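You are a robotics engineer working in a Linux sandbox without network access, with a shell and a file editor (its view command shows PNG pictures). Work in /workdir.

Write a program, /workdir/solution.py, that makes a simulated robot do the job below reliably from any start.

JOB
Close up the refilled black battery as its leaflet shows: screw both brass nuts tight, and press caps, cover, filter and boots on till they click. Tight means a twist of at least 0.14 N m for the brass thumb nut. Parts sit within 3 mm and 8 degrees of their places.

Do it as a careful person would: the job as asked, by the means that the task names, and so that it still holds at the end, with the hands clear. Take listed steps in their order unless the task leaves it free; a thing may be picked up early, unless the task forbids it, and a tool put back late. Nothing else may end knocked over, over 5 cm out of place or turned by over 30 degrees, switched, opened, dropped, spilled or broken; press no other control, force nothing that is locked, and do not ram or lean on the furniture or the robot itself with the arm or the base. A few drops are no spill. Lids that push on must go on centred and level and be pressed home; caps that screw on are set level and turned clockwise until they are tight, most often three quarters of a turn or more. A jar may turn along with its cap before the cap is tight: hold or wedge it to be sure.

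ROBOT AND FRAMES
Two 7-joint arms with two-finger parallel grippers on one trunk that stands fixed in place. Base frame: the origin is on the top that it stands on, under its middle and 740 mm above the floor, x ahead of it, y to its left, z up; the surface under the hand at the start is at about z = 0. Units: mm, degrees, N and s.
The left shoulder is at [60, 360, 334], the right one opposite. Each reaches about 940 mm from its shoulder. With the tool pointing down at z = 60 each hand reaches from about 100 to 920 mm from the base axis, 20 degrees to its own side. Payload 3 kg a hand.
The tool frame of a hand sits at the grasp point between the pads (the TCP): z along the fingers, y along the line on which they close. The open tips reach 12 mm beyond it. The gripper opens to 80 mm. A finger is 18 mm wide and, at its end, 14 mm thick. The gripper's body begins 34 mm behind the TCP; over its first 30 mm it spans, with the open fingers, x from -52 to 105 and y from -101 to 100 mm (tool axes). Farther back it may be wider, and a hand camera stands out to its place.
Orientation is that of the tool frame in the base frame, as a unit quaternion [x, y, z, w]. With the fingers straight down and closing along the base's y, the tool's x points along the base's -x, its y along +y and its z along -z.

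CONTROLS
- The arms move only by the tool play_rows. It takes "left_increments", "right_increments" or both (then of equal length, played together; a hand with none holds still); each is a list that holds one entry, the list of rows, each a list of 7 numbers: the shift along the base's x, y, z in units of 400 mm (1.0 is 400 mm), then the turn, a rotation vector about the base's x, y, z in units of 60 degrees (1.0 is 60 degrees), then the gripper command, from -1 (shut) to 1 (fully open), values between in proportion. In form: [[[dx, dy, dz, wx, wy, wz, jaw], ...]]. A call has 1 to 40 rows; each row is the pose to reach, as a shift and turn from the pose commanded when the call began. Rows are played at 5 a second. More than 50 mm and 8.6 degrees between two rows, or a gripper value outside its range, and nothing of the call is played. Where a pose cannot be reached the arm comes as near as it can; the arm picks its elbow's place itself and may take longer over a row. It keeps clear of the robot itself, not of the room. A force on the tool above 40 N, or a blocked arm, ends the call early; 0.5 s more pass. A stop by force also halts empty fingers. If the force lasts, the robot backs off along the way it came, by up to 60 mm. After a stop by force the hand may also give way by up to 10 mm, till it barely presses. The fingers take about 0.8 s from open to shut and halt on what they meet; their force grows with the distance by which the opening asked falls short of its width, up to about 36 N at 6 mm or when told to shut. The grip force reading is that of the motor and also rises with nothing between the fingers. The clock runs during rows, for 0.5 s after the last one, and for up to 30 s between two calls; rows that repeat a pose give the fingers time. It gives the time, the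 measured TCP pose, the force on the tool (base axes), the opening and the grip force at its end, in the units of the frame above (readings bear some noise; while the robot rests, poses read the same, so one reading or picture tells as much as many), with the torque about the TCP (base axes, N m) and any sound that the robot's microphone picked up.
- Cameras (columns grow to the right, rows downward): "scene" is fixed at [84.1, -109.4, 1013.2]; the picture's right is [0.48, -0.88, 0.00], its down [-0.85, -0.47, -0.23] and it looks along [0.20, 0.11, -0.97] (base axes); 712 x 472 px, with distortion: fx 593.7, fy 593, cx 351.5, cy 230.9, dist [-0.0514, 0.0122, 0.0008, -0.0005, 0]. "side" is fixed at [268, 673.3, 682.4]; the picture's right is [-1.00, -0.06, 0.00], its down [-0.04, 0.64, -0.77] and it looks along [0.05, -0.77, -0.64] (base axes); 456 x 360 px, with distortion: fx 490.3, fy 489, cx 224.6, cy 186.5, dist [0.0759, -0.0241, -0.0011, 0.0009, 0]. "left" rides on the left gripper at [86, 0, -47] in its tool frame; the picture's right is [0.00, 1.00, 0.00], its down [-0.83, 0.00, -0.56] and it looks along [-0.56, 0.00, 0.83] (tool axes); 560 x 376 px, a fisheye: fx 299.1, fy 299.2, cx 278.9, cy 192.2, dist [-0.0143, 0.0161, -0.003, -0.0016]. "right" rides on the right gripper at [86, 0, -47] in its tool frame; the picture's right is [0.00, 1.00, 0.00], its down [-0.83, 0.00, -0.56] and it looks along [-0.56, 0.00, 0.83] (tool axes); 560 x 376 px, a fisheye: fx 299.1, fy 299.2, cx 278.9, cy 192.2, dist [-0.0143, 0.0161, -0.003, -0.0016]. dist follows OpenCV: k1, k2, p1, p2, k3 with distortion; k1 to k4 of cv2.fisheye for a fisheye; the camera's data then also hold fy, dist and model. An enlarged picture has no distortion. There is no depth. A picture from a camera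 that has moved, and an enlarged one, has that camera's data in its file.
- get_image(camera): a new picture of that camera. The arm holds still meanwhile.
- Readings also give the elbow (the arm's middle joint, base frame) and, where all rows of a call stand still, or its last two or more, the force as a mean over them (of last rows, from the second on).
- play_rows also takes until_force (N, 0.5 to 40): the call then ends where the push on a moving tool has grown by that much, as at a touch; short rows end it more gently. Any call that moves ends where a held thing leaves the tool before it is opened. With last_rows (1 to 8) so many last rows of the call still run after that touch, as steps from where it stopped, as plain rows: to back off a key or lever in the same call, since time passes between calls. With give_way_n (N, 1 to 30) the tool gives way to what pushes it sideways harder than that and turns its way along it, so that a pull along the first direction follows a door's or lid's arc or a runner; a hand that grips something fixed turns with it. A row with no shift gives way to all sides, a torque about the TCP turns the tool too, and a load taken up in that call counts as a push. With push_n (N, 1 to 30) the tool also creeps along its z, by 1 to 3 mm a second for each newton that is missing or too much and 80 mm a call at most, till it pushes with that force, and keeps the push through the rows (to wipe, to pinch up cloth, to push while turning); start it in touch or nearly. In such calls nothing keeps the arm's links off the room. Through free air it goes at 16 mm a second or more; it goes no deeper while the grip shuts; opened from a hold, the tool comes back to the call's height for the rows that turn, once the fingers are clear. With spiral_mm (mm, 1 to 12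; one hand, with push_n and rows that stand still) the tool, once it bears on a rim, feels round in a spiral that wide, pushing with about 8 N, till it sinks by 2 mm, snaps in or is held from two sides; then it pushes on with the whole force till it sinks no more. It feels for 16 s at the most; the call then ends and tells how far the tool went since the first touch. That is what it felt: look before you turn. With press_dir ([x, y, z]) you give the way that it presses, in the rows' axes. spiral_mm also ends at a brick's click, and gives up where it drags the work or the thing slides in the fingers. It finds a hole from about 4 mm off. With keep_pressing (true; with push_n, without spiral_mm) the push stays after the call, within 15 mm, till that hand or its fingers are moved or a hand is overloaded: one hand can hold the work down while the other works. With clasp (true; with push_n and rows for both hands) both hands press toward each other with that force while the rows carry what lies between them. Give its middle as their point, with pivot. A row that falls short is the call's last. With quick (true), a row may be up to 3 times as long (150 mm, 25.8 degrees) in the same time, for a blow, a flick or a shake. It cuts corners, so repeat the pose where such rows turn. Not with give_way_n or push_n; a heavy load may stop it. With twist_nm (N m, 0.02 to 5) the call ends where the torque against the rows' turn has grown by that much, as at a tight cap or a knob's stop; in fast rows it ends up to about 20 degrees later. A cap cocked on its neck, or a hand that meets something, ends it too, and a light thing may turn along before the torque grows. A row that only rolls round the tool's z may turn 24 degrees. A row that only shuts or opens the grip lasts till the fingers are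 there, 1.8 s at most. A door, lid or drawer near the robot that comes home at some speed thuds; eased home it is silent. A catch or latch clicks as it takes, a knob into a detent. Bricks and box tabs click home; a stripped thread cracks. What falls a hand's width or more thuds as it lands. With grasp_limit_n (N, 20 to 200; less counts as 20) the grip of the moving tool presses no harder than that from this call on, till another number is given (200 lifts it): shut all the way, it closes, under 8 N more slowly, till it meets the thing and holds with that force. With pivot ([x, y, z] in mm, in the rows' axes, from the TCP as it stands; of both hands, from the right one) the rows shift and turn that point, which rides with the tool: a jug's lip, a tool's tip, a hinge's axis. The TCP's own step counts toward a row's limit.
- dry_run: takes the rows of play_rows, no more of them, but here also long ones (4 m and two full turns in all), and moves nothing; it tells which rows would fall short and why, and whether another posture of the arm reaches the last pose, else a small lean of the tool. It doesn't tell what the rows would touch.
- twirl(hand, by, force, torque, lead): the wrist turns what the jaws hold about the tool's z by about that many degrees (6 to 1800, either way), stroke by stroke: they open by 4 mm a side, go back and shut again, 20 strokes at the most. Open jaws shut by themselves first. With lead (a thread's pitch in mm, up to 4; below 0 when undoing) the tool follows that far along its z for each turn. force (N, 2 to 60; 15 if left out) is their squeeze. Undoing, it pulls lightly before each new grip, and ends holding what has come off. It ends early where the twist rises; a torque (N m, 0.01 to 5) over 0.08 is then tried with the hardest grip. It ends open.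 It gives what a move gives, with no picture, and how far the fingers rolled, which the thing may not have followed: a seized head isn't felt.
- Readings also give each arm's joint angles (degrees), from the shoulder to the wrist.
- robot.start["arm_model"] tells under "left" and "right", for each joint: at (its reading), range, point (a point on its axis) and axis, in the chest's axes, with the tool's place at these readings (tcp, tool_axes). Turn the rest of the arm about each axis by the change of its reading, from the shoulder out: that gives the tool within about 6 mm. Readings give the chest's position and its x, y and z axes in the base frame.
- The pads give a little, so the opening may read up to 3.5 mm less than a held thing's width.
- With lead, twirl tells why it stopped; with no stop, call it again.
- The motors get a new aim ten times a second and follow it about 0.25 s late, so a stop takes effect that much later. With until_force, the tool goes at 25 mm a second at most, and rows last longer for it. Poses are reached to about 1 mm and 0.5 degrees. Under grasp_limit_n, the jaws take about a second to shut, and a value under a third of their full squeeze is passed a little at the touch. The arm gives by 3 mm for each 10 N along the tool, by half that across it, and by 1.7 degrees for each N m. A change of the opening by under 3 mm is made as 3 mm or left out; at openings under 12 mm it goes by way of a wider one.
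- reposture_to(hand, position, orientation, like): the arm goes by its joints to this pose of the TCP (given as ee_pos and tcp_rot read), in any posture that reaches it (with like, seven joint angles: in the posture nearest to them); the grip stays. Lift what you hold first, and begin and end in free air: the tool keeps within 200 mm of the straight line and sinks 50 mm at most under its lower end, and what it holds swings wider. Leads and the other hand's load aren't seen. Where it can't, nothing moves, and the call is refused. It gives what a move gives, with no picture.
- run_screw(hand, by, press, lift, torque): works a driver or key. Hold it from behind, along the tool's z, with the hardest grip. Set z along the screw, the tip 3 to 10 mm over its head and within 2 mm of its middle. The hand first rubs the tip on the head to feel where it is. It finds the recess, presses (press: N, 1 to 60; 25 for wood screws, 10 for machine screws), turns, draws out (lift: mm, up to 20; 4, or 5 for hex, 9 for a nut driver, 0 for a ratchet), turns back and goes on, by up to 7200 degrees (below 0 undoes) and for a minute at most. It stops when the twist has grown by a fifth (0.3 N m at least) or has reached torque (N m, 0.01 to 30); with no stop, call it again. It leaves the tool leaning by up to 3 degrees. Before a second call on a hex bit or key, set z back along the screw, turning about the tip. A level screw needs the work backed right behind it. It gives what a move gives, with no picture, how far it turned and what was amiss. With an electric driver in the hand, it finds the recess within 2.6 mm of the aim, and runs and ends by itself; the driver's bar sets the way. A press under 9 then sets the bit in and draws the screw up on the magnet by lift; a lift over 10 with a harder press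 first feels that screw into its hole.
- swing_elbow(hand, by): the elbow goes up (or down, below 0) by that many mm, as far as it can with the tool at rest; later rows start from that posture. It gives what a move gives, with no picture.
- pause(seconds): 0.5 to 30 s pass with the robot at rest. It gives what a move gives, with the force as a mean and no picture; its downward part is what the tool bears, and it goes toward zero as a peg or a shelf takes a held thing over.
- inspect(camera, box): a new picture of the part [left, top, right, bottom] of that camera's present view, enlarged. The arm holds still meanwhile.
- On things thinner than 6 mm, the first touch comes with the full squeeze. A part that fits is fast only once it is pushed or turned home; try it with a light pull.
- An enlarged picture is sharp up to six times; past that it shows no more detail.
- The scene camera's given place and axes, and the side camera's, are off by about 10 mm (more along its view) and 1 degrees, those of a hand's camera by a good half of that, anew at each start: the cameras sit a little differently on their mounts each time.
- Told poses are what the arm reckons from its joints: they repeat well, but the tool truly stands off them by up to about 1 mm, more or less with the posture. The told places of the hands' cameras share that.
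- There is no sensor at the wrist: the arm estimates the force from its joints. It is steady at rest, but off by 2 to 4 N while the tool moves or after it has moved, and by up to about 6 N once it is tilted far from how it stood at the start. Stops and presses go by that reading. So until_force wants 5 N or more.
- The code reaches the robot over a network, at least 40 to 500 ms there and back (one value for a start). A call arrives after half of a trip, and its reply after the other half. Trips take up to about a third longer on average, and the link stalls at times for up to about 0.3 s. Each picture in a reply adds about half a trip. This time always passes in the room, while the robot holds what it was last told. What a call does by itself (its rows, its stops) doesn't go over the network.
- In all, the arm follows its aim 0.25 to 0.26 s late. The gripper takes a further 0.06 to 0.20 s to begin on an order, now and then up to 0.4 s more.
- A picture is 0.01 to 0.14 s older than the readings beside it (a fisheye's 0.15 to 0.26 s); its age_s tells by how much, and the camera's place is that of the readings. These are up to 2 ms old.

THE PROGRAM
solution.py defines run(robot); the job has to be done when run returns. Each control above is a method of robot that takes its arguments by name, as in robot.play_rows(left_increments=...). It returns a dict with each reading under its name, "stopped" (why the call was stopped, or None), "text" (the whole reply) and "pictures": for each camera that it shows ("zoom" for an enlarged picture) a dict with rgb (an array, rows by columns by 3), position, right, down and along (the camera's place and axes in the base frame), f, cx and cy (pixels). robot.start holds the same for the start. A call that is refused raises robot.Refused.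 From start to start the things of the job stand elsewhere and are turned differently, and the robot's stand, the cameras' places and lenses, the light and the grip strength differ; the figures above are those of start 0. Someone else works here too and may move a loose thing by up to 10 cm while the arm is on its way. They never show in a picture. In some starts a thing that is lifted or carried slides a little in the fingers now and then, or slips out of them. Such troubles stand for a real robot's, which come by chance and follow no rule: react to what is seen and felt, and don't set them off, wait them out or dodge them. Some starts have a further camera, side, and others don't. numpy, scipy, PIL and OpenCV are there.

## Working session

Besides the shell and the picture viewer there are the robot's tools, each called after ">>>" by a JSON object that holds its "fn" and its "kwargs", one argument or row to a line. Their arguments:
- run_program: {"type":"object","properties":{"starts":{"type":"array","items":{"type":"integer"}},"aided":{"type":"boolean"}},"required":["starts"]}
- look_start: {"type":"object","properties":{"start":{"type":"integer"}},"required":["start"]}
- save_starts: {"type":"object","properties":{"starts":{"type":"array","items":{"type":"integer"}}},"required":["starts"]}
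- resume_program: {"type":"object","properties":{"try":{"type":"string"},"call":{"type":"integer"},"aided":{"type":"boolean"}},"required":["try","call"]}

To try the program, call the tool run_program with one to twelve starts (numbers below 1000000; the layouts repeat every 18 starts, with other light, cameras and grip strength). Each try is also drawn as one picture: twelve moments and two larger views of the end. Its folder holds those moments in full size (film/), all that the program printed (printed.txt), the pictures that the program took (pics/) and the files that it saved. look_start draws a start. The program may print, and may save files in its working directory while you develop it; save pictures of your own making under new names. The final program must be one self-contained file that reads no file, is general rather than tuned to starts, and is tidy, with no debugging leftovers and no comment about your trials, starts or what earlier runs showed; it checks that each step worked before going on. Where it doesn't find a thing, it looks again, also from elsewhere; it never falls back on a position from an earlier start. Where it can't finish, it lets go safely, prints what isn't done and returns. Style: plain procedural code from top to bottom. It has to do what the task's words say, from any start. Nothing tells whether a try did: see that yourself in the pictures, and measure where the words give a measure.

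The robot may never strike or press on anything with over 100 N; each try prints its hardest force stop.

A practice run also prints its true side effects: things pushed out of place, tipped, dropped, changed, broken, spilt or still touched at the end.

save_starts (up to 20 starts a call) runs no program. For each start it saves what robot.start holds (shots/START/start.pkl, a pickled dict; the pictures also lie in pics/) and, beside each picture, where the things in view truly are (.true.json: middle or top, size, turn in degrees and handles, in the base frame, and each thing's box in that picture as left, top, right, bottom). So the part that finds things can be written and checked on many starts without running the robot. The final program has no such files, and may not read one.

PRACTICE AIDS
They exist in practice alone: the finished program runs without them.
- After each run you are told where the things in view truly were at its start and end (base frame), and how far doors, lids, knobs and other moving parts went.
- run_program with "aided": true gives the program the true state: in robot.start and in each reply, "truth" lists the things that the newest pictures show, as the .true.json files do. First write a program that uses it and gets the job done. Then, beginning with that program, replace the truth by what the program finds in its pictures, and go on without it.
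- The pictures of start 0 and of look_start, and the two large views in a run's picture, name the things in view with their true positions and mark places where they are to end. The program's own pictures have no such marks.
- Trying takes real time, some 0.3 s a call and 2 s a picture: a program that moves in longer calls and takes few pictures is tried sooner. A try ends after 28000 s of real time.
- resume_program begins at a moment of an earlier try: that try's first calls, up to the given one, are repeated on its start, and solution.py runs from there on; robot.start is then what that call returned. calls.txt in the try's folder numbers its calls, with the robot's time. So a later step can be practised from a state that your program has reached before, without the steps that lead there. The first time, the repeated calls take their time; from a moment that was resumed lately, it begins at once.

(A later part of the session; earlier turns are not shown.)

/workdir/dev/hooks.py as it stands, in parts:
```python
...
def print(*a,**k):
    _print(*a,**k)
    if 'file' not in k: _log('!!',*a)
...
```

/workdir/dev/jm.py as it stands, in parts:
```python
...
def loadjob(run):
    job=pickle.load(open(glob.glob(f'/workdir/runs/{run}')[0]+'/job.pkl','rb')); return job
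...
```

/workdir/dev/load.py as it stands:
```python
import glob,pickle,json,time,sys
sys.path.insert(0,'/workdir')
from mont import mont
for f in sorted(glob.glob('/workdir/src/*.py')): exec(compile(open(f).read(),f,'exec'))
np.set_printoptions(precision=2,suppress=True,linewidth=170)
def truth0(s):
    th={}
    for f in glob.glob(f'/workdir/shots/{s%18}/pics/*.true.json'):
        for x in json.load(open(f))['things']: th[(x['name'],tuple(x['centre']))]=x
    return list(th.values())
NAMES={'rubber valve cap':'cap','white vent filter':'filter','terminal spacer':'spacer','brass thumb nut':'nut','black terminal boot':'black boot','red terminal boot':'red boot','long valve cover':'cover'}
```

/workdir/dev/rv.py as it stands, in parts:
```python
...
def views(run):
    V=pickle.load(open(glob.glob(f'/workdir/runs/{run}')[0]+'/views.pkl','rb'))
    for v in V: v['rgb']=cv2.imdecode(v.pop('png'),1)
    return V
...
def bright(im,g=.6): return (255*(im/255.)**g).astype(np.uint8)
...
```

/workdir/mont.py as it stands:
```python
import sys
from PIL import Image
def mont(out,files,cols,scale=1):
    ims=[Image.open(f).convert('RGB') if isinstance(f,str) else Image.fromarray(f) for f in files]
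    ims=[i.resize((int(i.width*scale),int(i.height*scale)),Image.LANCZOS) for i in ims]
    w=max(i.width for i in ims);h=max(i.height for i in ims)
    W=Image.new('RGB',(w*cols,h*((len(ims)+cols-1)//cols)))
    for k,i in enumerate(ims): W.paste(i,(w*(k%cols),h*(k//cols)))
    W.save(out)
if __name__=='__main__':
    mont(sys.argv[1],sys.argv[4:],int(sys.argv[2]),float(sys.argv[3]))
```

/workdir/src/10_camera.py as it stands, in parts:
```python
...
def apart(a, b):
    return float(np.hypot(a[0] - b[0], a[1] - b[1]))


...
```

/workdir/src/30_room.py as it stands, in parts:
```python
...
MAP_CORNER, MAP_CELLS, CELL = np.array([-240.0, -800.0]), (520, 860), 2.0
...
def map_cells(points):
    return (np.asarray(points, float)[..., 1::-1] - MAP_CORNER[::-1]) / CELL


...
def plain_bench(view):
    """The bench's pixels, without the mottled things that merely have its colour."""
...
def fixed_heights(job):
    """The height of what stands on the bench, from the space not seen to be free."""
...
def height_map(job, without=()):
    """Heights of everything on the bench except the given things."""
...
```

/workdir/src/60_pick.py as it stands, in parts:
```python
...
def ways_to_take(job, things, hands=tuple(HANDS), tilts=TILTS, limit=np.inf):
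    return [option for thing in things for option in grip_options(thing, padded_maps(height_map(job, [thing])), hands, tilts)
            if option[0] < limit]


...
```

```bash
cd /workdir && cat src/70_fit.py src/80_run.py dev/hooks.py
```

```text
# ---------------------------------------------------------------- fitting a part

# A part is going on once it is this deep past the level at which it enters, and on once it is this near to home.
ENTERED = {"cap": 2.0, "cover": -1.0, "filter": 0.9, "spacer": 2.0, "nut": 2.0, "black boot": 2.0, "red boot": 2.0}
SHORT_OF_HOME = {"cap": 4.5, "cover": 4.0, "filter": 6.5, "spacer": 6.0, "nut": 9.5, "black boot": 4.5, "red boot": 4.5}
NUDGES = ((0, 0), (0, 0), (1.3, 0), (-1.3, 0), (0, 1.1), (0, -1.1), (2.6, 0), (-2.6, 0))
NUT_TURNS = 6.6  # the thread takes six
NUT_TWIST = 0.28  # N m, with room for what the arm's reckoning is off by


def seat_point(job, step, level):
    return on_battery(job["battery"], (*step[1], level))


def foot_level(job):
    """The height of the held part's foot in the battery's frame."""
    position, rotation = tool_pose(job, job["held"]["hand"])
    return (position + rotation @ job["held"]["foot"])[2] - job["battery"][2]


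def seat_options(job, step, held):
    """Ways to hold a part on its place, at headings that leave the fingers room: cost, hand, the stances above and at it."""
    kind, _, home, mouth = step
    hand, maps = held["hand"], padded_maps(height_map(job))
    seat = seat_point(job, step, home + 1.5)
    fingers = np.zeros((0, 3)) if kind in ("cap", "cover") else finger_points(open_width(kind))
    options = []
    for turned in (0, 180) if kind == "cover" else range(0, 360, 10):
        stance = holding_stance(held, seat, wrist_heading(hand, seat, job["battery"][3] + turned))
        cost = strain(hand, stance) + apart(stance[:3] + attitude(stance) @ CAMERA, job["battery"]) / 80
        if kind == "cap":
            cost += abs(wrap(turned, 180)) / 5 if abs(wrap(turned, 180)) <= 20 else np.inf
        cost += 0.2 * crowding(maps, hand, raised(stance, 2), fingers)
        options.append((cost, hand, [raised(stance, max(mouth + 35, 140) - home), stance]))
    return options


def seat_grips(job, step):
    """The hands that can best bring a part to this step's place, and their tilt: none, unless an arm's foot is in the way."""
    costs = {}
    for hand, tilt in itertools.product(HANDS, (0, -20, 36)):
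        stance = grip_stance(hand, {"kind": step[0]}, (0, 0), 0, tilt)
        options = seat_options(job, step, {"hand": hand, "foot": -stance[:3] @ attitude(stance), "release": tilt})
        costs[hand, tilt] = (min(50, *(option[0] for option in options)) + abs(tilt) / 4
                             + 3 * (hand not in fitters(job)) + 20 * job["unfit"].count((hand, tilt)))
    best = min(costs, key=costs.get)
    return [hand for hand in HANDS if costs[hand, best[1]] < costs[best] + 3], best[1]


def go_over_seat(job, step, held):
    heading = stance_of(job, held["hand"])[3]
    if not go_first_reachable(job, [(cost + abs(stances[0][3] - heading) / 180, hand, stances)
                                    for cost, hand, stances in seat_options(job, step, held)]):
        job["unfit"].append((held["hand"], held["release"]))
        raise Setback(f"the {step[0]}'s place is out of this hand's reach")


def sight_battery(job, hand, step):
    """Measure the battery's pose from close by. Gives False if it had to be sought from afar."""
    if step[0] == "cover":
        aside = turn("z", job["battery"][3]) @ (0, -45, 15)
        follow(job, hand, way_to(job, hand, stance_of(job, hand) + [*aside, 0, 0]))
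    if note_battery(job, look_at(job, hand, on_battery(job["battery"], (step[1][0] / 2, step[1][1] / 2, 90)), 100)):
        return True
    last, job["battery"] = job["battery"], None
    job["lost near"] = last[:2]
    rise(job, hand, UNSEEN)
    if not search(job, lambda: job["battery"] is not None):
        job["battery"] = last
        raise Setback("the battery is not to be seen")
    return False


def bring_in(job, step, nudge):
    """Lower the held part onto its place, with the aim nudged along the tool's x and y. Gives True if it went on."""
    held, (kind, _, home, mouth) = job["held"], step
    hand = held["hand"]
    go_over_seat(job, step, held)
    before = job["battery"]
    if not sight_battery(job, hand, step) or apart(before, job["battery"]) > 10:
        return False
    heading = stance_of(job, hand)[3]
    if kind == "cover":
        heading += wrap(job["battery"][3] - heading, 180)

    def aim(level):
        stance = holding_stance(held, seat_point(job, step, level) + turn("z", heading) @ (*nudge, 0), heading)
        return [at_level(stance, max(stance[2], job["battery"][2] + RIBS + 1.3 + below_tcp(stance[4])))]

    clear = 100 if kind == "cover" else mouth + 3
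    follow(job, hand, aim(foot_level(job)))
    follow(job, hand, aim(clear + 14), 5.0, until_force=9)
    measure_hold(job)
    follow(job, hand, aim(clear + 9) + aim(clear), 3.0, until_force=9)
    follow(job, hand, aim(max(mouth - 5, home)), 1.2, until_force=13)
    if foot_level(job) < mouth - ENTERED[kind]:
        follow(job, hand, aim(home), 2.0, until_force=12 if kind == "filter" else 7)
        if foot_level(job) < home + SHORT_OF_HOME[kind]:
            return True
    follow(job, hand, aim(clear + 14), 6.0)
    return False


def press(job, hand, travel):
    """From a touch, push down slowly with up to 30 N, on a part that has this far to go."""
    here = stance_of(job, hand)
    follow(job, hand, [np.r_[job["aim"][hand][:2], here[2] - travel - 10, here[3:]]], 0.7,
           until_force=30 - np.clip(job["now"][hand + "_ft_force"][2], 1, 20))


def press_on_top(job, hand, step, along=0.0):
    """Press on a part that sits on its place, with the tips of the shut fingers."""
    top = seat_point(job, step, step[2] + thing_block({"kind": step[0]})[2]) + turn("z", job["battery"][3]) @ (along, 0, 0)
    tilt = job["set on"]["release"]
    stance = holding_stance({"foot": (-8 * np.sign(tilt), 0, TIP), "release": tilt}, top, stance_of(job, hand)[3])
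    rise(job, hand, stance[2] + 25)
    set_jaw(job, hand, 0)
    follow(job, hand, [raised(stance, 25), raised(stance, SHORT_OF_HOME[step[0]] + 1)], 4.0, until_force=9)
    follow(job, hand, [stance], 0.5, until_force=6)
    press(job, hand, stance_of(job, hand)[2] - stance[2])
    rise(job, hand, stance[2] + 25)


def free_turn(job, hand, stance, way):
    """How far the hand can turn one way about its upright axis."""
    maps, fingers = padded_maps(fixed_heights(job) * ~job["explained"]), finger_points(open_width("nut"))
    joint = job["now"][hand + "_joint angles"][6]
    turns = list(itertools.takewhile(
        lambda angle: -195 < joint + HANDS[hand] * angle < 105 and crowding(maps, hand, stance + [0, 0, 0, angle, 0], fingers) < 5,
        way * np.arange(10, 241, 10)))
    while turns and not in_reach(job, hand, [stance + [0, 0, 0, angle, 0] for angle in turns]):
        turns = turns[:-2]
    return turns[-1] if turns else 0


def roll(job, hand, angle, sink, step, **options):
    """Turn the hand about its upright axis, and lower it meanwhile. Gives True if the twist asked for stopped it."""
    count = int(np.ceil(abs(angle) / step)) + 1
    rows = [[0, 0, -sink * share / 400, 0, 0, angle * share / 60, job["jaw"][hand] / 40 - 1]
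            for share in np.minimum(np.arange(1, count + 2) / count, 1).tolist()]
    stopped = play(job, hand, rows, **options)["stopped"]
    if stopped and "limit" in stopped:
        raise Setback(stopped)
    return bool(stopped and options)


def stroke(job, hand, start, angle, squeeze, **options):
    """Grip the nut, turn it clockwise and let go."""
    roll(job, hand, start[3] - stance_of(job, hand)[3], job["aim"][hand][2] - start[2], 22)
    if np.linalg.norm(stance_of(job, hand) - start) > 1.2:
        follow(job, hand, [start])
    gripped = set_jaw(job, hand, 0, grasp_limit_n=squeeze) > 15
    stopped = gripped and roll(job, hand, -angle, angle / 240, angle / 14, **options)
    set_jaw(job, hand, open_width("nut"), grasp_limit_n=200)
    if not gripped:
        raise Setback("the fingers did not close on the nut")
    return stopped


def screw_tight(job, hand, step, turns):
    """Run the nut down with a light grip, then turn on with the hardest till the fingers slip, and try the twist."""
    centre = np.r_[seat_point(job, step, step[2] + 3.0 + TIP), stance_of(job, hand)[3], 0]
    follow(job, hand, [at_level(centre, stance_of(job, hand)[2]), centre], 2.0, until_force=9)
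    back, forth = free_turn(job, hand, centre, 1), free_turn(job, hand, centre, -1)
    angle = min(back - forth, 240)
    if angle < 40:
        raise Setback("the hand has no room to turn the nut")
    start = centre + [0, 0, 0, np.clip(angle / 2, angle + forth, back), 0]
    for _ in range(int(np.ceil(turns * 360 / angle))):
        stroke(job, hand, start, angle, 20)
    start = centre + [0, 0, 0, np.clip(20, 40 + forth, back), 0]
    for _ in range(3):
        stroke(job, hand, start, 30, 200)
    if not any(stroke(job, hand, start, 40, 200, twist_nm=NUT_TWIST) for _ in range(5)):
        raise Setback("the nut is not tight")


def seen_above_home(job, hand, step):
    """See that the part is on its place, if need be from other sides. Gives its height above home."""
    kind, _, home, _ = step
    length, _, height = thing_block({"kind": kind})
    rise(job, hand, home + height + 45)
    for swing in (0, 20, -40):
        if swing:
            follow(job, hand, way_to(job, hand, stance_of(job, hand) + [0, 0, 12, swing, 0]))
            note_battery(job, look_at(job, hand, on_battery(job["battery"], (0, 0, 90)), 110))
        foot = seat_point(job, step, home)
        view = look_at(job, hand, foot + height / 2 * UP, length + 25)
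        edges = cover_edges(view, foot, turn("z", job["battery"][3])) if kind == "cover" else part_edges(view, kind, foot)
        shift, score = fit_along(view, edges, np.array([tool_pose(job, hand)[1][:, 1], UP]), (2.0, 9.0))
        if score > 0.45 and shift[2] > -3:
            return shift[2]
    job["set on"], job["lost near"] = None, foot[:2]
    raise Setback(f"the {kind} is not on its place")


def set_on(job, step):
    """Fetch the step's part and leave it on its place. The cover and the boots are pressed as they are held."""
    kind = step[0]
    fetch(job, kind, *seat_grips(job, step))
    if not any(bring_in(job, step, nudge) for nudge in NUDGES):
        raise Setback(f"the {kind} does not go onto its place")
    job["set on"] = held = job["held"]
    if kind in ("cover", "black boot", "red boot"):
        set_jaw(job, held["hand"], 0, grasp_limit_n=20 if kind == "cover" else 200)  # a light grip softens the snap
        press(job, held["hand"], 1.5)
    let_go(job, 47.5 if kind == "cover" else None)


def fit_part(job, step, clicks):
    """Set the part on, unless it is there already, and make it fast: so many clicks must have been heard by then."""
    kind, turns = step[0], NUT_TURNS
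    if job["set on"]:
        hand = job["set on"]["hand"]
        go_over_seat(job, step, job["set on"])
        if not sight_battery(job, hand, step):
            go_over_seat(job, step, job["set on"])
        set_jaw(job, hand, open_width(kind))
        turns = seen_above_home(job, hand, step) + 1
    else:
        set_on(job, step)
        hand = job["set on"]["hand"]
    if kind == "nut":
        screw_tight(job, hand, step, turns)
    for along in (0, -45, 45) if kind == "cover" else (0, 0):
        if job["clicks"] < clicks:
            press_on_top(job, hand, step, along)
    if job["clicks"] < clicks:
        raise Setback(f"the {kind} has not clicked")
    if kind in BORE and seen_above_home(job, hand, step) > (2.5 if kind == "nut" else SHORT_OF_HOME[kind]):
        raise Setback(f"the {kind} is not down")
    rise(job, hand, 150)


# ---------------------------------------------------------------- the job

def new_job(robot):
    xs, ys = (corner + 1 + 2 * CELL * np.arange(cells // 2) for corner, cells in zip(MAP_CORNER, MAP_CELLS))
    ground = lattice(xs, ys, [0])
    job = {"robot": robot, "now": dict(robot.start), "clicks": 0, "jaw": {hand: 80.0 for hand in HANDS},
           "out": set(HANDS), "held": None, "set on": None, "mount": {}, "battery": None, "things": [], "fitted": [],
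           "round": 0, "studied": [], "chosen": [], "doubted": [], "unfit": [],
           "middle": None, "lost near": None, "ground": ground, "paper": np.zeros(len(ground)),
           "unseen": lattice(xs, ys, np.arange(2, UNSEEN, 10), [0]).astype(np.int16),
           "fixed": None, "explained": footprint((-120, 0), 0, 120, 800)}
    for x, y, length, width, _ in ROBOT:
        job["explained"] |= footprint((x, y), 0, length + 28, width and width + 28)
    job["aim"] = {hand: tool_pose(job, hand)[0] for hand in HANDS}
    job["lens"] = {hand: look(job, hand) for hand in HANDS}
    return job


def recover(job):
    """After a setback: free the hand, and look at where it happened."""
    for hand in job["out"]:
        if job["held"] and job["held"] is job["set on"]:
            let_go(job)
        rise(job, hand, 170)
    if job["held"]:
        put_down(job)
    if job["lost near"] is not None:
        look_again(job, job["lost near"])


def do_step(job, step):
    clicks = job["clicks"] + (step[0] not in BORE)
    for attempt in range(9):
        try:
            if attempt:
                recover(job)
            fit_part(job, step, clicks)
        except (Setback, job["robot"].Refused) as setback:
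            print(f"{step[0]}: {setback}")
            job["doubted"] += job["chosen"]
            continue
        job["fitted"].append(step)
        job.update({"set on": None, "lost near": None, "doubted": [], "unfit": []})
        return True
    return False


def withdraw(job):
    """Put down what is still held, and take the hands away."""
    for _ in range(3):
        try:
            if job["held"]:
                recover(job)
            for hand in list(job["out"]):
                park(job, hand)
            return
        except (Setback, job["robot"].Refused) as setback:
            print(f"withdrawing: {setback}")


def get_bearings(job):
    """Find the battery and the middle of its parts."""
    for _ in range(3):
        try:
            for hand in job["out"]:
                rise(job, hand, 400)
            survey(job)
            parts = [thing["at"] for thing in job["things"] if thing["kind"]]
            if parts:
                job["middle"] = np.median(parts, 0)
                return search(job, lambda: job["battery"] is not None)
        except (Setback, job["robot"].Refused) as setback:
            print(f"looking round: {setback}")
    return False


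def run(robot):
    job = new_job(robot)
    if get_bearings(job):
        for step in STEPS:
            if not do_step(job, step):
                break
    withdraw(job)
    missing = [step[0] for step in STEPS if step not in job["fitted"]]
    print("Not done: " + ", ".join(missing) if missing else "The battery is closed up.")

# ---- development hooks
import pickle as _pk, sys as _sys, time as _time
np.set_printoptions(suppress=True,precision=2,linewidth=200,legacy='1.25')
_F=[None]; _V=[]; _N=[0]
def _log(*a):
    if _F[0] is None: _F[0]=open('trace.txt','w')
    print(*a,file=_F[0],flush=True)
def _who(n=3):
    f=_sys._getframe(2); out=[]
    while f and len(out)<n:
        if f.f_code.co_name not in('command','play','stand','look','look_at','w','_call','follow','<lambda>','<listcomp>','go_first_reachable','set_jaw','rise','fit_part','do_step','run','<module>','<genexpr>','_run_code','_run_module_as_main'): out.append(f.f_code.co_name)
        f=f.f_back
    return '<'.join(out[:2])
class _R:
    def __init__(s,r): s._r=r; s.start=r.start; s.Refused=r.Refused
    def __getattr__(s,n):
        def _call(**k):
            try: r=getattr(s._r,n)(**k)
            except s.Refused as e: _log('REFUSED',n,_who(),e); raise
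            _N[0]+=1
            h=k.get('hand') or ('left' if 'left_increments' in k else 'right')
            ex=' | '.join(l[:200] for l in r['text'].split('\n') if not l.startswith(('left_','right_','chest','t:','left joints','right joints','stops so')))
            ex=ex.replace('the force on the tool changed by as much as was asked','TOUCH').replace("; the commanded pose now lies on the row's line, as far along as the tool got",'')
            if n=='dry_run':
                if 'every row' not in ex: _log(_N[0],'  dry',h[0],ex[28:])
            elif h+'_ee_pos' not in r:
                if 'heard' in ex: _log(_N[0],n,ex)
            else:
                o={a:b for a,b in k.items() if a in('push_n','spiral_mm','twist_nm','by')}
                _log(_N[0],r['t'],_who(),'' if n=='play_rows' else n,h[0],r[h+'_ee_pos'],'F',r[h+'_ft_force'],'Tz',r[h+'_ft_torque'][2],'w',r[h+'_grip_width'],r[h+'_grip_force'],o or '',ex)
            if 'truth' in r and n in('inspect','get_image'): s.truth=r['truth']
            return r
        return _call
def _wrap(name,after):
    f=globals()[name]
    def w(*a,**k):
        r=f(*a,**k); after(r,*a); return r
    globals()[name]=w
def _keep(r,job,hand,*a):
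    _V.append({**{k:v for k,v in r.items() if k!='rgb'},'png':cv2.imencode('.png',r['rgb'])[1],'n':_N[0],'tool':tool_pose(job,hand),'who':_who(),'hand':hand,'held':job['held'] and dict(job['held']),'battery':job['battery'],'fitted':list(job['fitted']),'truth':job['robot'].__dict__.get('truth'),'width':job['now'][hand+'_grip_width'],'things':[dict(t) for t in job['things']]})
_wrap('look',_keep)
_wrap('fit_mount',lambda r,*a:_log('  mount',r[0].round(2),round(r[1],2)))
_wrap('fit_battery',lambda r,*a:_log('  battery',r[0].round(2),round(r[1],2),len(a[2])))
_wrap('sight',lambda r,j,h,t:_log('  sight',t['kind'],r['at'].round(1),round(r['score'],2)))
_wrap('go_first_reachable',lambda r,j,*a:_log('  chose',r and (round(r[0],1),r[1],r[2][-1].round(0).tolist(),[round(x) for x in j['now'][r[1]+'_joint angles']])))
_wrap('survey',lambda r,j:_log('  things',[(t['kind'],*t['at'].round().tolist()) for t in j['things']]))
_wrap('do_step',lambda r,j,s:_log('== STEP',s[0],r,j['clicks']))
_wrap('fit_along',lambda r,*a:_who().split('<')[0] in('measure_hold','seen_above_home') and _log('  ',_who(),r[0].round(1),round(r[1],2)))
_run=run; _J=[]
_wrap('new_job',lambda r,*a:_J.append(r))
_print=print
def print(*a,**k):
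    _print(*a,**k)
    if 'file' not in k: _log('!!',*a)
def run(robot):
    try: _run(_R(robot))
    finally:
        _pk.dump(_V,open('views.pkl','wb'))
        if _J: _pk.dump({k:v for k,v in _J[0].items() if k not in('robot','ground')},open('job.pkl','wb'))
        _log('cpu',_time.process_time())
```

```bash
cd /workdir && cat dev/t3.py dev/jm.py dev/ed.py dev/rv.py; cat runs/024_start31/printed.txt; grep -n -E "STEP|!!" runs/024_start31/trace.txt | cut -c1-100; ls runs/024_start31 | head -30
```

```text
from jm import *
ims=[]
for a in sys.argv[1:]:
    run,kind=a.split(':'); job=loadjob(run); T=loose(job,kind)
    print(run,[(t['kind'],t['at'].round().tolist(),t.get('lean'),round(t.get('heading',0))) for t in T],fitters(job))
    t=T[0]; o=sorted(ways_to_take(job,[t]),key=lambda o:o[0]); print(len(o),[(round(c,1),h[0],s[1][3:].round().tolist()) for c,h,s,_ in o[:8]])
    H=height_map(job,[t]); c=map_cells(t['at']).astype(int); r=130
    H=np.pad(H,r)[c[1]:c[1]+2*r,c[0]:c[0]+2*r]
    im=cv2.applyColorMap(np.clip(H*1.2,0,255).astype(np.uint8),cv2.COLORMAP_TURBO)[...,::-1].copy(); cv2.circle(im,(r,r),4,(255,255,255),1)
    ims.append(np.ascontiguousarray(im[::-1,::-1]))
mont('/workdir/pics/m.png',ims,len(ims),1.0)
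from rv import *
def loadjob(run):
    job=pickle.load(open(glob.glob(f'/workdir/runs/{run}')[0]+'/job.pkl','rb')); return job
def drawmap(H,pts=None,c=None,r=200):
    im=cv2.applyColorMap(np.clip(H*.9,0,255).astype(np.uint8),cv2.COLORMAP_TURBO)[:,:,::-1].copy(); im[H==0]=255
    if pts is not None:
        for u,w in map_cells(pts).round().astype(int): im[w,u]=0
    if c is not None:
        u,w=map_cells(c).astype(int); k=r//2; im=im[max(0,w-k):w+k,max(0,u-k):u+k]
        return cv2.resize(im[::-1,::-1],(560,560),interpolation=cv2.INTER_NEAREST)
    return im[::-1,::-1][60:-50,110:-90]
import re,glob
def _find(name):
    for p in sorted(glob.glob('/workdir/src/*.py')):
        s=open(p).read(); m=re.search(r'^def %s\(.*?(?=^\S|\Z)'%name,s,re.S|re.M)
        if m:
            m=re.compile(r'def %s\(.*?\n(?=\n*[^\s)]|\n*\Z)'%name,re.S).match(s,m.start()); return p,s,m
    raise KeyError(name)
def setdef(name,text):
    p,s,m=_find(name); end=m.end()
    if not text.strip():
        open(p,'w').write(s[:m.start()].rstrip('\n')+'\n'+s[end:] if s[end:].strip()=='' else s[:m.start()]+s[end:].lstrip('\n')); return
    open(p,'w').write(s[:m.start()]+text.strip('\n')+'\n'+s[end:])
def rep(a,b):
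    hits=[p for p in sorted(glob.glob('/workdir/src/*.py')) for _ in range(open(p).read().count(a))]
    assert len(hits)==1,(len(hits),a)
    s=open(hits[0]).read(); open(hits[0],'w').write(s.replace(a,b))
if __name__=='__main__':
    import sys
    for n in sys.argv[1:]: print(_find(n)[2].group(0))
from load import *
def views(run):
    V=pickle.load(open(glob.glob(f'/workdir/runs/{run}')[0]+'/views.pkl','rb'))
    for v in V: v['rgb']=cv2.imdecode(v.pop('png'),1)
    return V
def draw(v,edges,im=None,c=(0,255,0)):
    im=v['rgb'].copy() if im is None else im
    for p in project(v,edges[:,:3]): cv2.circle(im,tuple((p*16).round().astype(int).tolist()),20,c,-1,cv2.LINE_AA,4)
    return im
def bright(im,g=.6): return (255*(im/255.)**g).astype(np.uint8)
if __name__=='__main__':
    V=[v for v in views(sys.argv[1]) if any(w in v['who'] for w in sys.argv[2].split(','))]
    a,b=(int(sys.argv[3]),int(sys.argv[4])) if len(sys.argv)>3 else (0,10**6)
    V=[v for v in V if a<=v['n']<=b][:24]
    print([(v['n'],v['who'].split('<')[0]) for v in V])
    n=len(V); cols=3 if n<=6 else 4 if n<=12 else 6
    mont('pics/m.png',[cv2.putText(bright(v['rgb'],.75),str(v['n']),(5,25),0,.8,(255,255,0),2) for v in V],cols,{3:.9,4:.7,6:.52}[cols])
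filter: no hand can get at the filter
filter: no hand can get at the filter
filter: no hand can get at the filter
filter: no hand can get at the filter
filter: no hand can get at the filter
filter: no hand can get at the filter
filter: no hand can get at the filter
filter: no hand can get at the filter
filter: no hand can get at the filter
Not done: filter, spacer, spacer, nut, nut, black boot, red boot
69:== STEP cap True 1
98:== STEP cap True 2
127:== STEP cap True 3
165:== STEP cap True 4
198:== STEP cap True 5
261:== STEP cap True 6
289:== STEP cover True 7
314:!! filter: no hand can get at the filter
327:!! filter: no hand can get at the filter
340:!! filter: no hand can get at the filter
353:!! filter: no hand can get at the filter
366:!! filter: no hand can get at the filter
379:!! filter: no hand can get at the filter
392:!! filter: no hand can get at the filter
405:!! filter: no hand can get at the filter
422:!! filter: no hand can get at the filter
423:== STEP filter False 7
426:!! Not done: filter, spacer, spacer, nut, nut, black boot, red boot
calls.txt
film
film.png
job.pkl
pics
printed.txt
solution.py
trace.txt
views.pkl
```

>>> {"fn": "look_start", "kwargs": {
  "start": 31
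}}

```text
t: 0.0
left_ee_pos: [623.8, 167.9, 376.1]
left_tcp_rot: [0.0, 1.0, 0.0, 0.0]
left_ft_force: [0.0, 0.1, 0.0]
left_ft_torque: [0.0, -0.01, 0.0]
left_grip_width: 80.1
left_grip_force: 0.0
left_joint angles: [14.0, 6.7, 5.1, 103.5, -0.6, 69.8, 19.3]
left_elbow: [172.9, 324.1, 638.1]
right_ee_pos: [476.2, -294.2, 291.7]
right_tcp_rot: [0.0, 1.0, 0.0, 0.0]
right_ft_force: [0.0, 0.1, 0.0]
right_ft_torque: [0.0, 0.0, -0.01]
right_grip_width: 80.1
right_grip_force: 0.0
right_joint angles: [5.2, -19.1, 3.6, 145.4, 1.5, 53.7, 7.8]
right_elbow: [33.9, -356.9, 660.2]
chest position: [0.2, 0.1, 334.1]
chest axes: [[1.0, 0.0004, 0.0], [-0.0004, 1.0, 0.0], [0.0, 0.0, 1.0]]
pictures: runs/025_start31/pics/000_scene.png, runs/025_start31/pics/000_right.png, runs/025_start31/pics/000_left.png, runs/025_start31/pics/000_side.png
```

View /workdir/runs/025_start31/pics/000_scene.png

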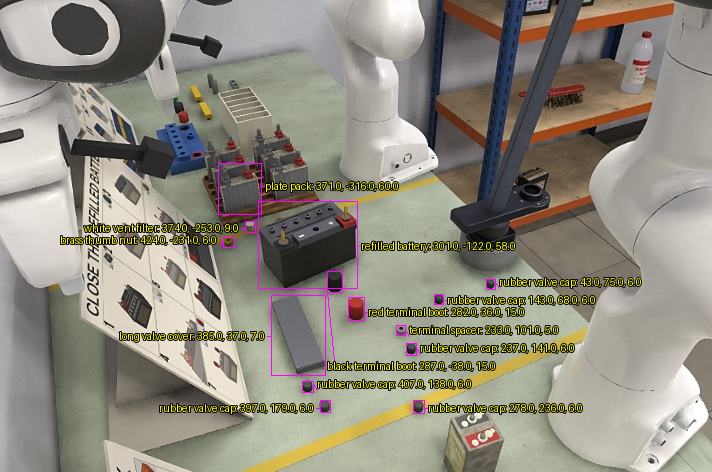

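```bash
cd /workdir && sed -n 285,330p runs/024_start31/trace.txt | cut -c1-170; grep -m1 things runs/024_start31/trace.txt; cat dev/load.py; python3 dev/rv.py 024_start31 look_down 200 330
```

```text
316 488.8 set_on  l [303.4, -141.6, 99.6] F [-1.5, -1.1, 2.8] Tz 0.3 w 43.4 21.2  
317 492.5 press<set_on  l [302.9, -141.4, 98.2] F [-2.7, 0.4, 1.2] Tz 0.19 w 43.4 20.9  heard: snap | stopped in row 15 (left hand): TOUCH
318 493.6 let_go<set_on  l [302.9, -141.5, 99.1] F [-1.0, 0.1, -0.8] Tz 0.17 w 47.3 0.3  
320 495.0   l [303.2, -141.4, 150.6] F [-1.5, 1.0, -2.1] Tz -0.08 w 47.3 0.1  
== STEP cover True 7
  chose None
  chose None
321   dry l row 17, 18, 19, 20, 21, 22, 23, 24, 25, 26, 27 (row 17: the arm would meet the other arm; short by 5.0 mm and 6.0 degrees; no clear posture reaches the last p
323 501.9 take_posture<park  l [416.7, 310.7, 358.6] F [-1.0, -2.6, 1.0] Tz 0.08 w 47.3 0.0  
324 504.2 take_posture<park  l [439.7, 399.8, 399.8] F [-3.1, -1.1, 0.9] Tz 0.1 w 47.3 0.0  
325 507.2 take_posture<park reposture_to l [506.7, 480.3, 705.9] F [-1.3, -2.4, 0.2] Tz 0.13 w 47.3 0.2  
326 510.2 take_posture<limber reposture_to r [440.2, -399.9, 400.1] F [1.7, 0.1, 0.4] Tz 0.18 w 0.0 30.8  
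328 514.0 look_down<study  r [276.0, -195.9, 329.5] F [2.0, 0.0, -0.5] Tz 0.05 w 0.0 31.0  
  chose (3.0, 'right', [277.0, -196.0, 330.0, 27.0, 50.0], [15, -15, 18, 136, 6, 109, 1])
329 515.6 look_down<study  r [276.0, -195.9, 329.5] F [1.9, 0.0, -0.5] Tz 0.06 w 79.2 0.0  
333 519.5 look_down<study  r [304.2, -243.1, 330.1] F [-0.6, 0.2, -0.9] Tz 0.02 w 79.2 0.0  
  chose (0.4, 'right', [305.0, -242.0, 330.0, 16.0, 34.0], [10, -27, 12, 144, 7, 97, 1])
337 523.1 look_down<study  r [416.4, -387.0, 330.0] F [0.0, 0.9, 0.2] Tz 0.15 w 79.2 0.1  
  chose (0.3, 'right', [416.0, -387.0, 330.0, -3.0, 34.0], [-3, -10, -1, 129, -1, 96, -1])
341 526.9 look_down<study  r [415.2, -246.2, 329.9] F [0.9, -2.1, 0.6] Tz 0.07 w 79.2 0.0  
  chose (0.3, 'right', [416.0, -246.0, 330.0, 11.0, 34.0], [6, -8, 9, 126, 4, 96, 4])
345 530.7 look_down<study  r [412.5, -108.4, 329.4] F [2.6, -0.6, -0.8] Tz -0.09 w 79.2 0.1  
  chose (0.4, 'right', [413.0, -108.0, 330.0, 22.0, 34.0], [15, 2, 18, 115, 5, 97, 10])
349 534.3 look_down<study  r [520.6, -248.4, 329.9] F [1.1, 0.5, -0.5] Tz 0.04 w 79.2 0.1  
  chose (0.3, 'right', [520.0, -248.0, 330.0, 8.0, 34.0], [5, 9, 8, 105, 1, 100, 5])
  chose None
  chose None
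  chose None
  chose None
!! filter: no hand can get at the filter
353 541.8 look_down<search  r [318.5, 78.1, 393.0] F [1.3, -0.9, -0.1] Tz 0.24 w 79.2 0.0  
  chose (0.5, 'right', [319.0, 78.0, 393.0, 37.0, 34.0], [29, 14, 29, 92, 6, 108, 23])
  battery [ 299.75 -123.01    1.16    7.91] 0.99 190
357 545.7 look_down<search  r [323.5, 98.7, 393.5] F [0.7, -1.0, 0.0] Tz 0.19 w 79.2 0.0  
  chose (1.7, 'right', [323.0, 99.0, 393.0, -1.0, 34.0], [26, 8, 25, 101, 24, 93, 50])
361 549.4 look_down<search  r [316.7, -78.4, 393.4] F [1.6, 1.6, -1.0] Tz 0.3 w 79.2 0.0  
  chose (0.4, 'right', [317.0, -79.0, 393.0, 30.0, 34.0], [22, -10, 20, 118, 10, 105, 10])
  battery [ 300.5  -122.93    0.46    8.01] 0.95 211
  chose None
  chose None
  chose None
  chose None
!! filter: no hand can get at the filter
366 558.0 look_down<search  r [319.1, 77.8, 392.5] F [1.3, -1.1, 0.3] Tz 0.13 w 79.2 0.1  
  chose (0.5, 'right', [319.0, 78.0, 393.0, 37.0, 34.0], [30, 14, 28, 91, 6, 108, 23])
  battery [ 299.78 -122.86    1.32    7.89] 0.99 184
  things [('cap', 396.0, 179.0), ('cap', 278.0, 236.0), ('cap', 406.0, 137.0), ('spacer', 233.0, 101.0), ('cap', 142.0, 68.0), ('cover', 385.0, 37.0), ('spacer', 193.0, -185.0), ('nut', 315.0, -248.0), ('nut', 424.0, -233.0), ('filter', 373.0, -255.0), ('black boot', 287.0, -39.0), ('cap', 237.0, 139.0), ('red boot', 282.0, 34.0), ('cap', 42.0, 73.0)]
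import glob,pickle,json,time,sys
sys.path.insert(0,'/workdir')
from mont import mont
for f in sorted(glob.glob('/workdir/src/*.py')): exec(compile(open(f).read(),f,'exec'))
np.set_printoptions(precision=2,suppress=True,linewidth=170)
def truth0(s):
    th={}
    for f in glob.glob(f'/workdir/shots/{s%18}/pics/*.true.json'):
        for x in json.load(open(f))['things']: th[(x['name'],tuple(x['centre']))]=x
    return list(th.values())
NAMES={'rubber valve cap':'cap','white vent filter':'filter','terminal spacer':'spacer','brass thumb nut':'nut','black terminal boot':'black boot','red terminal boot':'red boot','long valve cover':'cover'}
[(262, 'look_down'), (263, 'look_down'), (330, 'look_down')]
```

```bash
cd /workdir && cat > dev/t7.py <<'E'
from jm import *
run=sys.argv[1]; kind=sys.argv[2]; at=np.array([float(x) for x in sys.argv[3].split(',')])
job=loadjob(run)
t={'kind':kind,'at':at,'score':1,'round':0}
job['things']=[x for x in job['things'] if apart(x['at'],at)>10]
print([(x['kind'],x['at'].round().tolist()) for x in job['things']])
H=height_map(job)
c=map_cells(at).astype(int)
print('y→',[int(MAP_CORNER[1]+CELL*u) for u in range(c[0]+40,c[0]-50,-4)])
for w in range(c[1]+80,c[1]-70,-5): print(int(MAP_CORNER[0]+CELL*w),' '.join('%3d'%H[w,u] for u in range(c[0]+40,c[0]-50,-4)))
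V=[v for v in views(run) if 'look_down' in v['who'] and int(sys.argv[4])<=v['n']<=int(sys.argv[5]) and v.get('model')!='fisheye']
ims=[]
for v in V:
    im=bright(v['rgb'],.8); m=plain_bench(v); im[m]=im[m]*.7+np.array([0,0,70]); ims.append(im)
mont('/workdir/pics/m.png',ims,3,.8)
E
cd dev && python3 t7.py 024_start31 filter 373,-255 328 352; python3 - <<'E'
from load import *
for t in truth0(13): print(t['name'],t['centre'],t.get('size'),t.get('turn'),[k for k in t if k not in('name','centre','size','box')])
E
```

```text
[('spacer', [233.0, 101.0]), ('spacer', [193.0, -185.0]), ('nut', [315.0, -248.0]), ('nut', [424.0, -233.0]), ('black boot', [287.0, -39.0]), (None, [248.0, -171.0]), ('red boot', [281.0, 34.0])]
y→ [-176, -184, -192, -200, -208, -216, -224, -232, -240, -248, -256, -264, -272, -280, -288, -296, -304, -312, -320, -328, -336, -344, -352]
532 144 144 144 152 152 280 280 280 280 280 280 280  40   0   0   0   0   0   0   0   0   0   0
522 120 120 120 128 128 280 280 280 280 280 280 190 150   0   0   0   0   0   0   0   0   0   0
512 104 104 104 112 112 280 280 280 280 280 280 160 140   0   0   0   0   0   0   0   0   0   0
502  80  80  80  88  88 280 280 280 190 180 150 130 110   0   0   0   0   0   0   0   0   0   0
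492  64  64  64  72  72 280 280 200 180 150 130 120  90   0   0   0   0   0   0   0   0   0   0
482  40  40  40  48  48 210 190 170 150 130 110  90  70   0   0   0   0   0   0   0   0   0   0
472  24  24  24  32  32 190 170 150 130 110  90  70  50   0   0   0   0   0   0   0   0   0   0
462   0   0   0   8 160 160 140 130 100  90  70  50   0   0   0   0   0   0   0   0   0   0   0
452   0   0   0   0   0   0   0   0  70  70  40  30   0   0   0   0   0   0   0   0   0   0   0
442   0   0   0   0   0   0   0   0   0   0   0   0   0   0   0   0   0   0   0   0   0   0   0
432   0   0   0   0   0   0   0  11   0   0   0   0   0   0   0   0   0   0   0   0   0   0   0
422   0   0   0   0   0   0  11  11  11   0   0   0   0   0   0  20  20  20  20  20  10  10  20
412   0   0   0   0   0   0   0   0   0   0   0   0   0   0  30  40  40  40  50  60  60  50  40
402   0   0   0   0   0   0   0   0   0   0   0   0   0   0  40  70 100 100 100 100  90  70  70
392   0   0   0   0   0   0   0   0   0   0   0   0   0   0  40  70 110 130 130 110 100  90 110
382   0   0   0   0   0   0   0   0   0   0   0   0   0   0  30  70 100 130 140 120 120 150 160
372   0   0   0   0   0   0   0   0   0   0   0   0   0   0  30  70 100 140 150 140 170 180 180
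362   0   0   0   0   0   0   0   0   0   0   0   0   0   0  30  70 110 150 170 200 200 190 190
352   0   0   0   0   0   0   0   0   0   0   0   0   0   0  50  80 110 150 180 210 210 210 210
342   0   0   0   0   0   0   0   0   0   0   0   0   0   0  50  80 110 140 170 210 240 250 240
332   0   0   0   0   0   0   0   0   0   0   0   0   0   0  40  70 100 140 170 210 240 250 240
322   0   0   0   0   0   0   0   0   0  11   0   0   0   0  30  70 100 140 170 210 230 230 220
312   0   0   0   0   0   0   0   0  11  11  11   0   0   0  30  70 100 140 180 210 220 220 200
302   0   0   0   0   0   0   0   0   0   0   0   0   0   0  30  70 100 140 170 210 210 200 200
292   0   0   0   0   0   0   0   0   0   0   0   0   0   0  30  70 110 140 170 210 210 200 200
282   0   0   0   0   0   0   0   0   0   0   0   0   0   0  40  70 110 140 180 200 200 200 190
272   0   0   0   0   0   0   0   0   0   0   0   0   0   0  40  70 100 150 180 190 190 190 180
262   0   0   0   0   0   0   0   0   0   0   0   0   0   0  40  70 110 150 160 160 170 170 140
252   0   0   0   0   0   0   0   0   0   0   0   0   0   0  30  70 120 130 130 140 130 120 120
242   0   0   0   0   0   0   0   0   0   0   0   0   0   0  30  60 110 120 120 110 100  80  80
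refilled battery [301.0, -123.0, 58.0] [150.0, 87.0, 115.0] None ['yaw', 'tilt', 'foot_top_z']
terminal spacer [233.0, 101.0, 5.0] [14.0, 14.0, 9.0] None ['yaw', 'tilt', 'foot_top_z']
terminal spacer [193.0, -184.0, 5.0] [14.0, 14.0, 9.0] None ['yaw', 'tilt', 'foot_top_z']
rubber valve cap [237.0, 141.0, 6.0] [14.0, 14.0, 11.0] None ['yaw', 'tilt', 'foot_top_z']
rubber valve cap [407.0, 138.0, 6.0] [14.0, 14.0, 11.0] None ['yaw', 'tilt', 'foot_top_z']
rubber valve cap [143.0, 68.0, 6.0] [14.0, 14.0, 11.0] None ['yaw', 'tilt', 'foot_top_z']
rubber valve cap [397.0, 179.0, 6.0] [14.0, 14.0, 11.0] None ['yaw', 'tilt', 'foot_top_z']
rubber valve cap [278.0, 236.0, 6.0] [14.0, 14.0, 11.0] None ['yaw', 'tilt', 'foot_top_z']
rubber valve cap [43.0, 75.0, 6.0] [14.0, 14.0, 11.0] None ['yaw', 'tilt', 'foot_top_z']
long valve cover [385.0, 36.0, 7.0] [147.0, 44.0, 15.0] None ['yaw', 'tilt', 'foot_top_z']
white vent filter [374.0, -254.0, 9.0] [16.0, 16.0, 18.0] None ['yaw', 'tilt', 'foot_top_z']
brass thumb nut [424.0, -231.0, 6.0] [18.0, 18.0, 11.0] None ['yaw', 'tilt', 'foot_top_z']
brass thumb nut [316.0, -246.0, 6.0] [18.0, 18.0, 11.0] None ['yaw', 'tilt', 'foot_top_z']
red terminal boot [282.0, 36.0, 15.0] [26.0, 26.0, 29.0] None ['yaw', 'tilt', 'foot_top_z']
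black terminal boot [287.0, -39.0, 15.0] [26.0, 26.0, 29.0] None ['yaw', 'tilt', 'foot_top_z']
plate pack [371.0, -316.0, 60.0] [23.0, 74.0, 104.0] None ['yaw', 'tilt', 'foot_top_z']
```

View /workdir/pics/m.png

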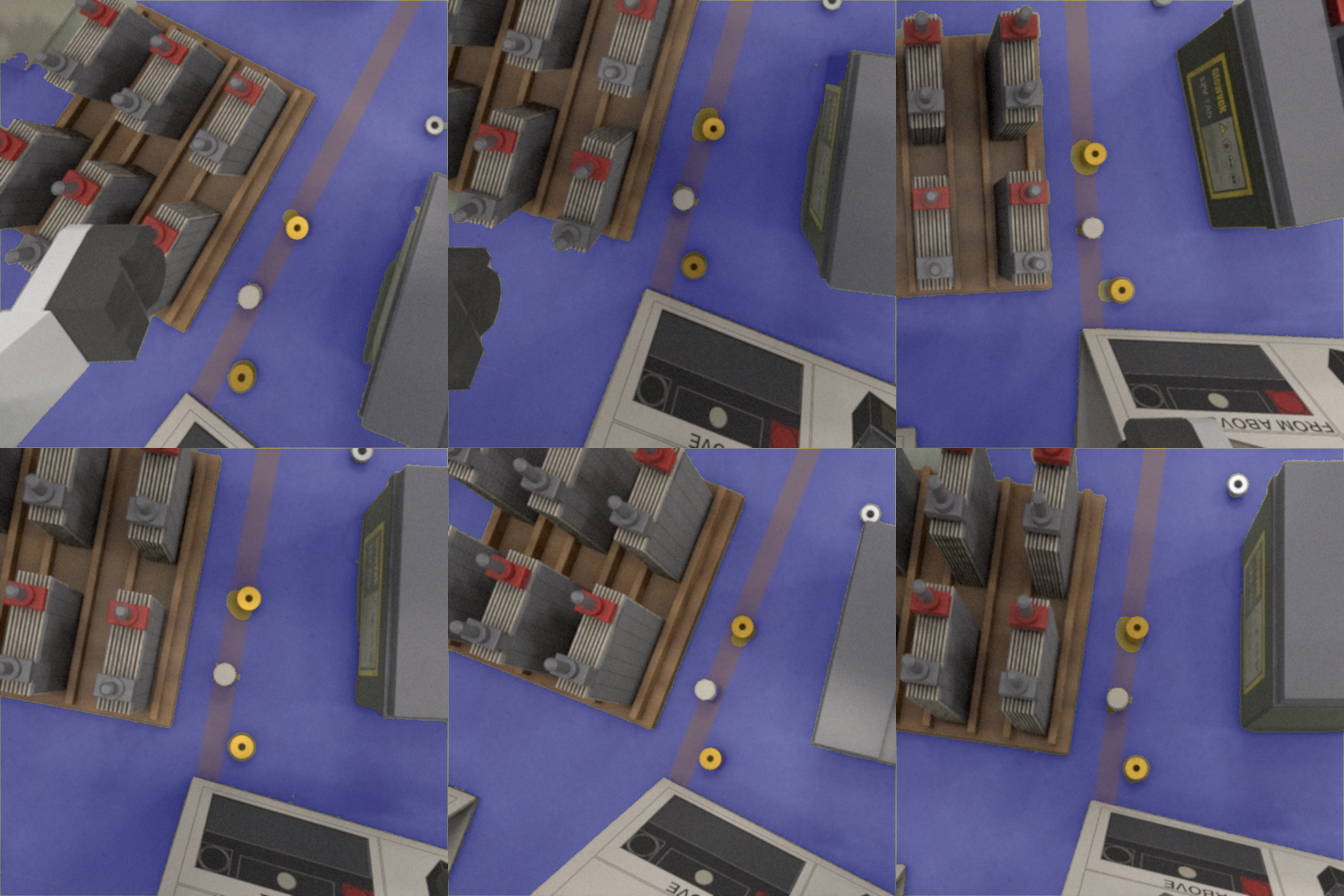

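```bash
cd /workdir/dev && cat > t8.py <<'E'
from jm import *
job=loadjob('024_start31')
job['things']=[x for x in job['things'] if x['kind']]
job['things'].append({'kind':'filter','at':np.array([373.,-255]),'score':1,'round':0})
F0=fixed_heights(job).copy()
X,Y=np.meshgrid(MAP_CORNER[0]+CELL*np.arange(MAP_CELLS[0]),MAP_CORNER[1]+CELL*np.arange(MAP_CELLS[1]),indexing='ij')
F1=F0.copy(); m=(X>444)&(Y<-200)&(Y>-285)&(F0>0); F1[m]=np.minimum(F0,2*(X-452).clip(2,140))[m]
F2=F1.copy(); m=(X<430)&(Y<-270)&(X>190)&(Y>-480); F2[m]=0; F2[m&(Y<-282)&(X<418)]=16
for x in(371,270):
  for y in(-316,-380): F2[(abs(X-x)<=38)&(abs(Y-y)<=12)]=112
F3=F1.copy(); F3[m]=np.minimum(F1,np.maximum(120,120+1.3*(-296-Y)))[m]
for name,F in(('as is',F0),('leaflet',F1),('true',F2),('oblique',F3)):
    job['fixed']=F.astype(np.float32)
    for t in job['things']:
        if t['kind'] in('filter','nut'):
            o=sorted(ways_to_take(job,[t]),key=lambda o:o[0]); print(name,t['kind'],t['at'].round(),len(o),[(round(c,1),h[0],s[1][3:].round().tolist()) for c,h,s,_ in o[:6]])
E
python3 t8.py
```

```text
as is nut [ 315. -248.] 0 []
as is nut [ 424. -233.] 0 []
as is filter [ 373. -255.] 0 []
leaflet nut [ 315. -248.] 0 []
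leaflet nut [ 424. -233.] 0 []
leaflet filter [ 373. -255.] 0 []
true nut [ 315. -248.] 0 []
true nut [ 424. -233.] 0 []
true filter [ 373. -255.] 0 []
oblique nut [ 315. -248.] 0 []
oblique nut [ 424. -233.] 0 []
oblique filter [ 373. -255.] 0 []
```

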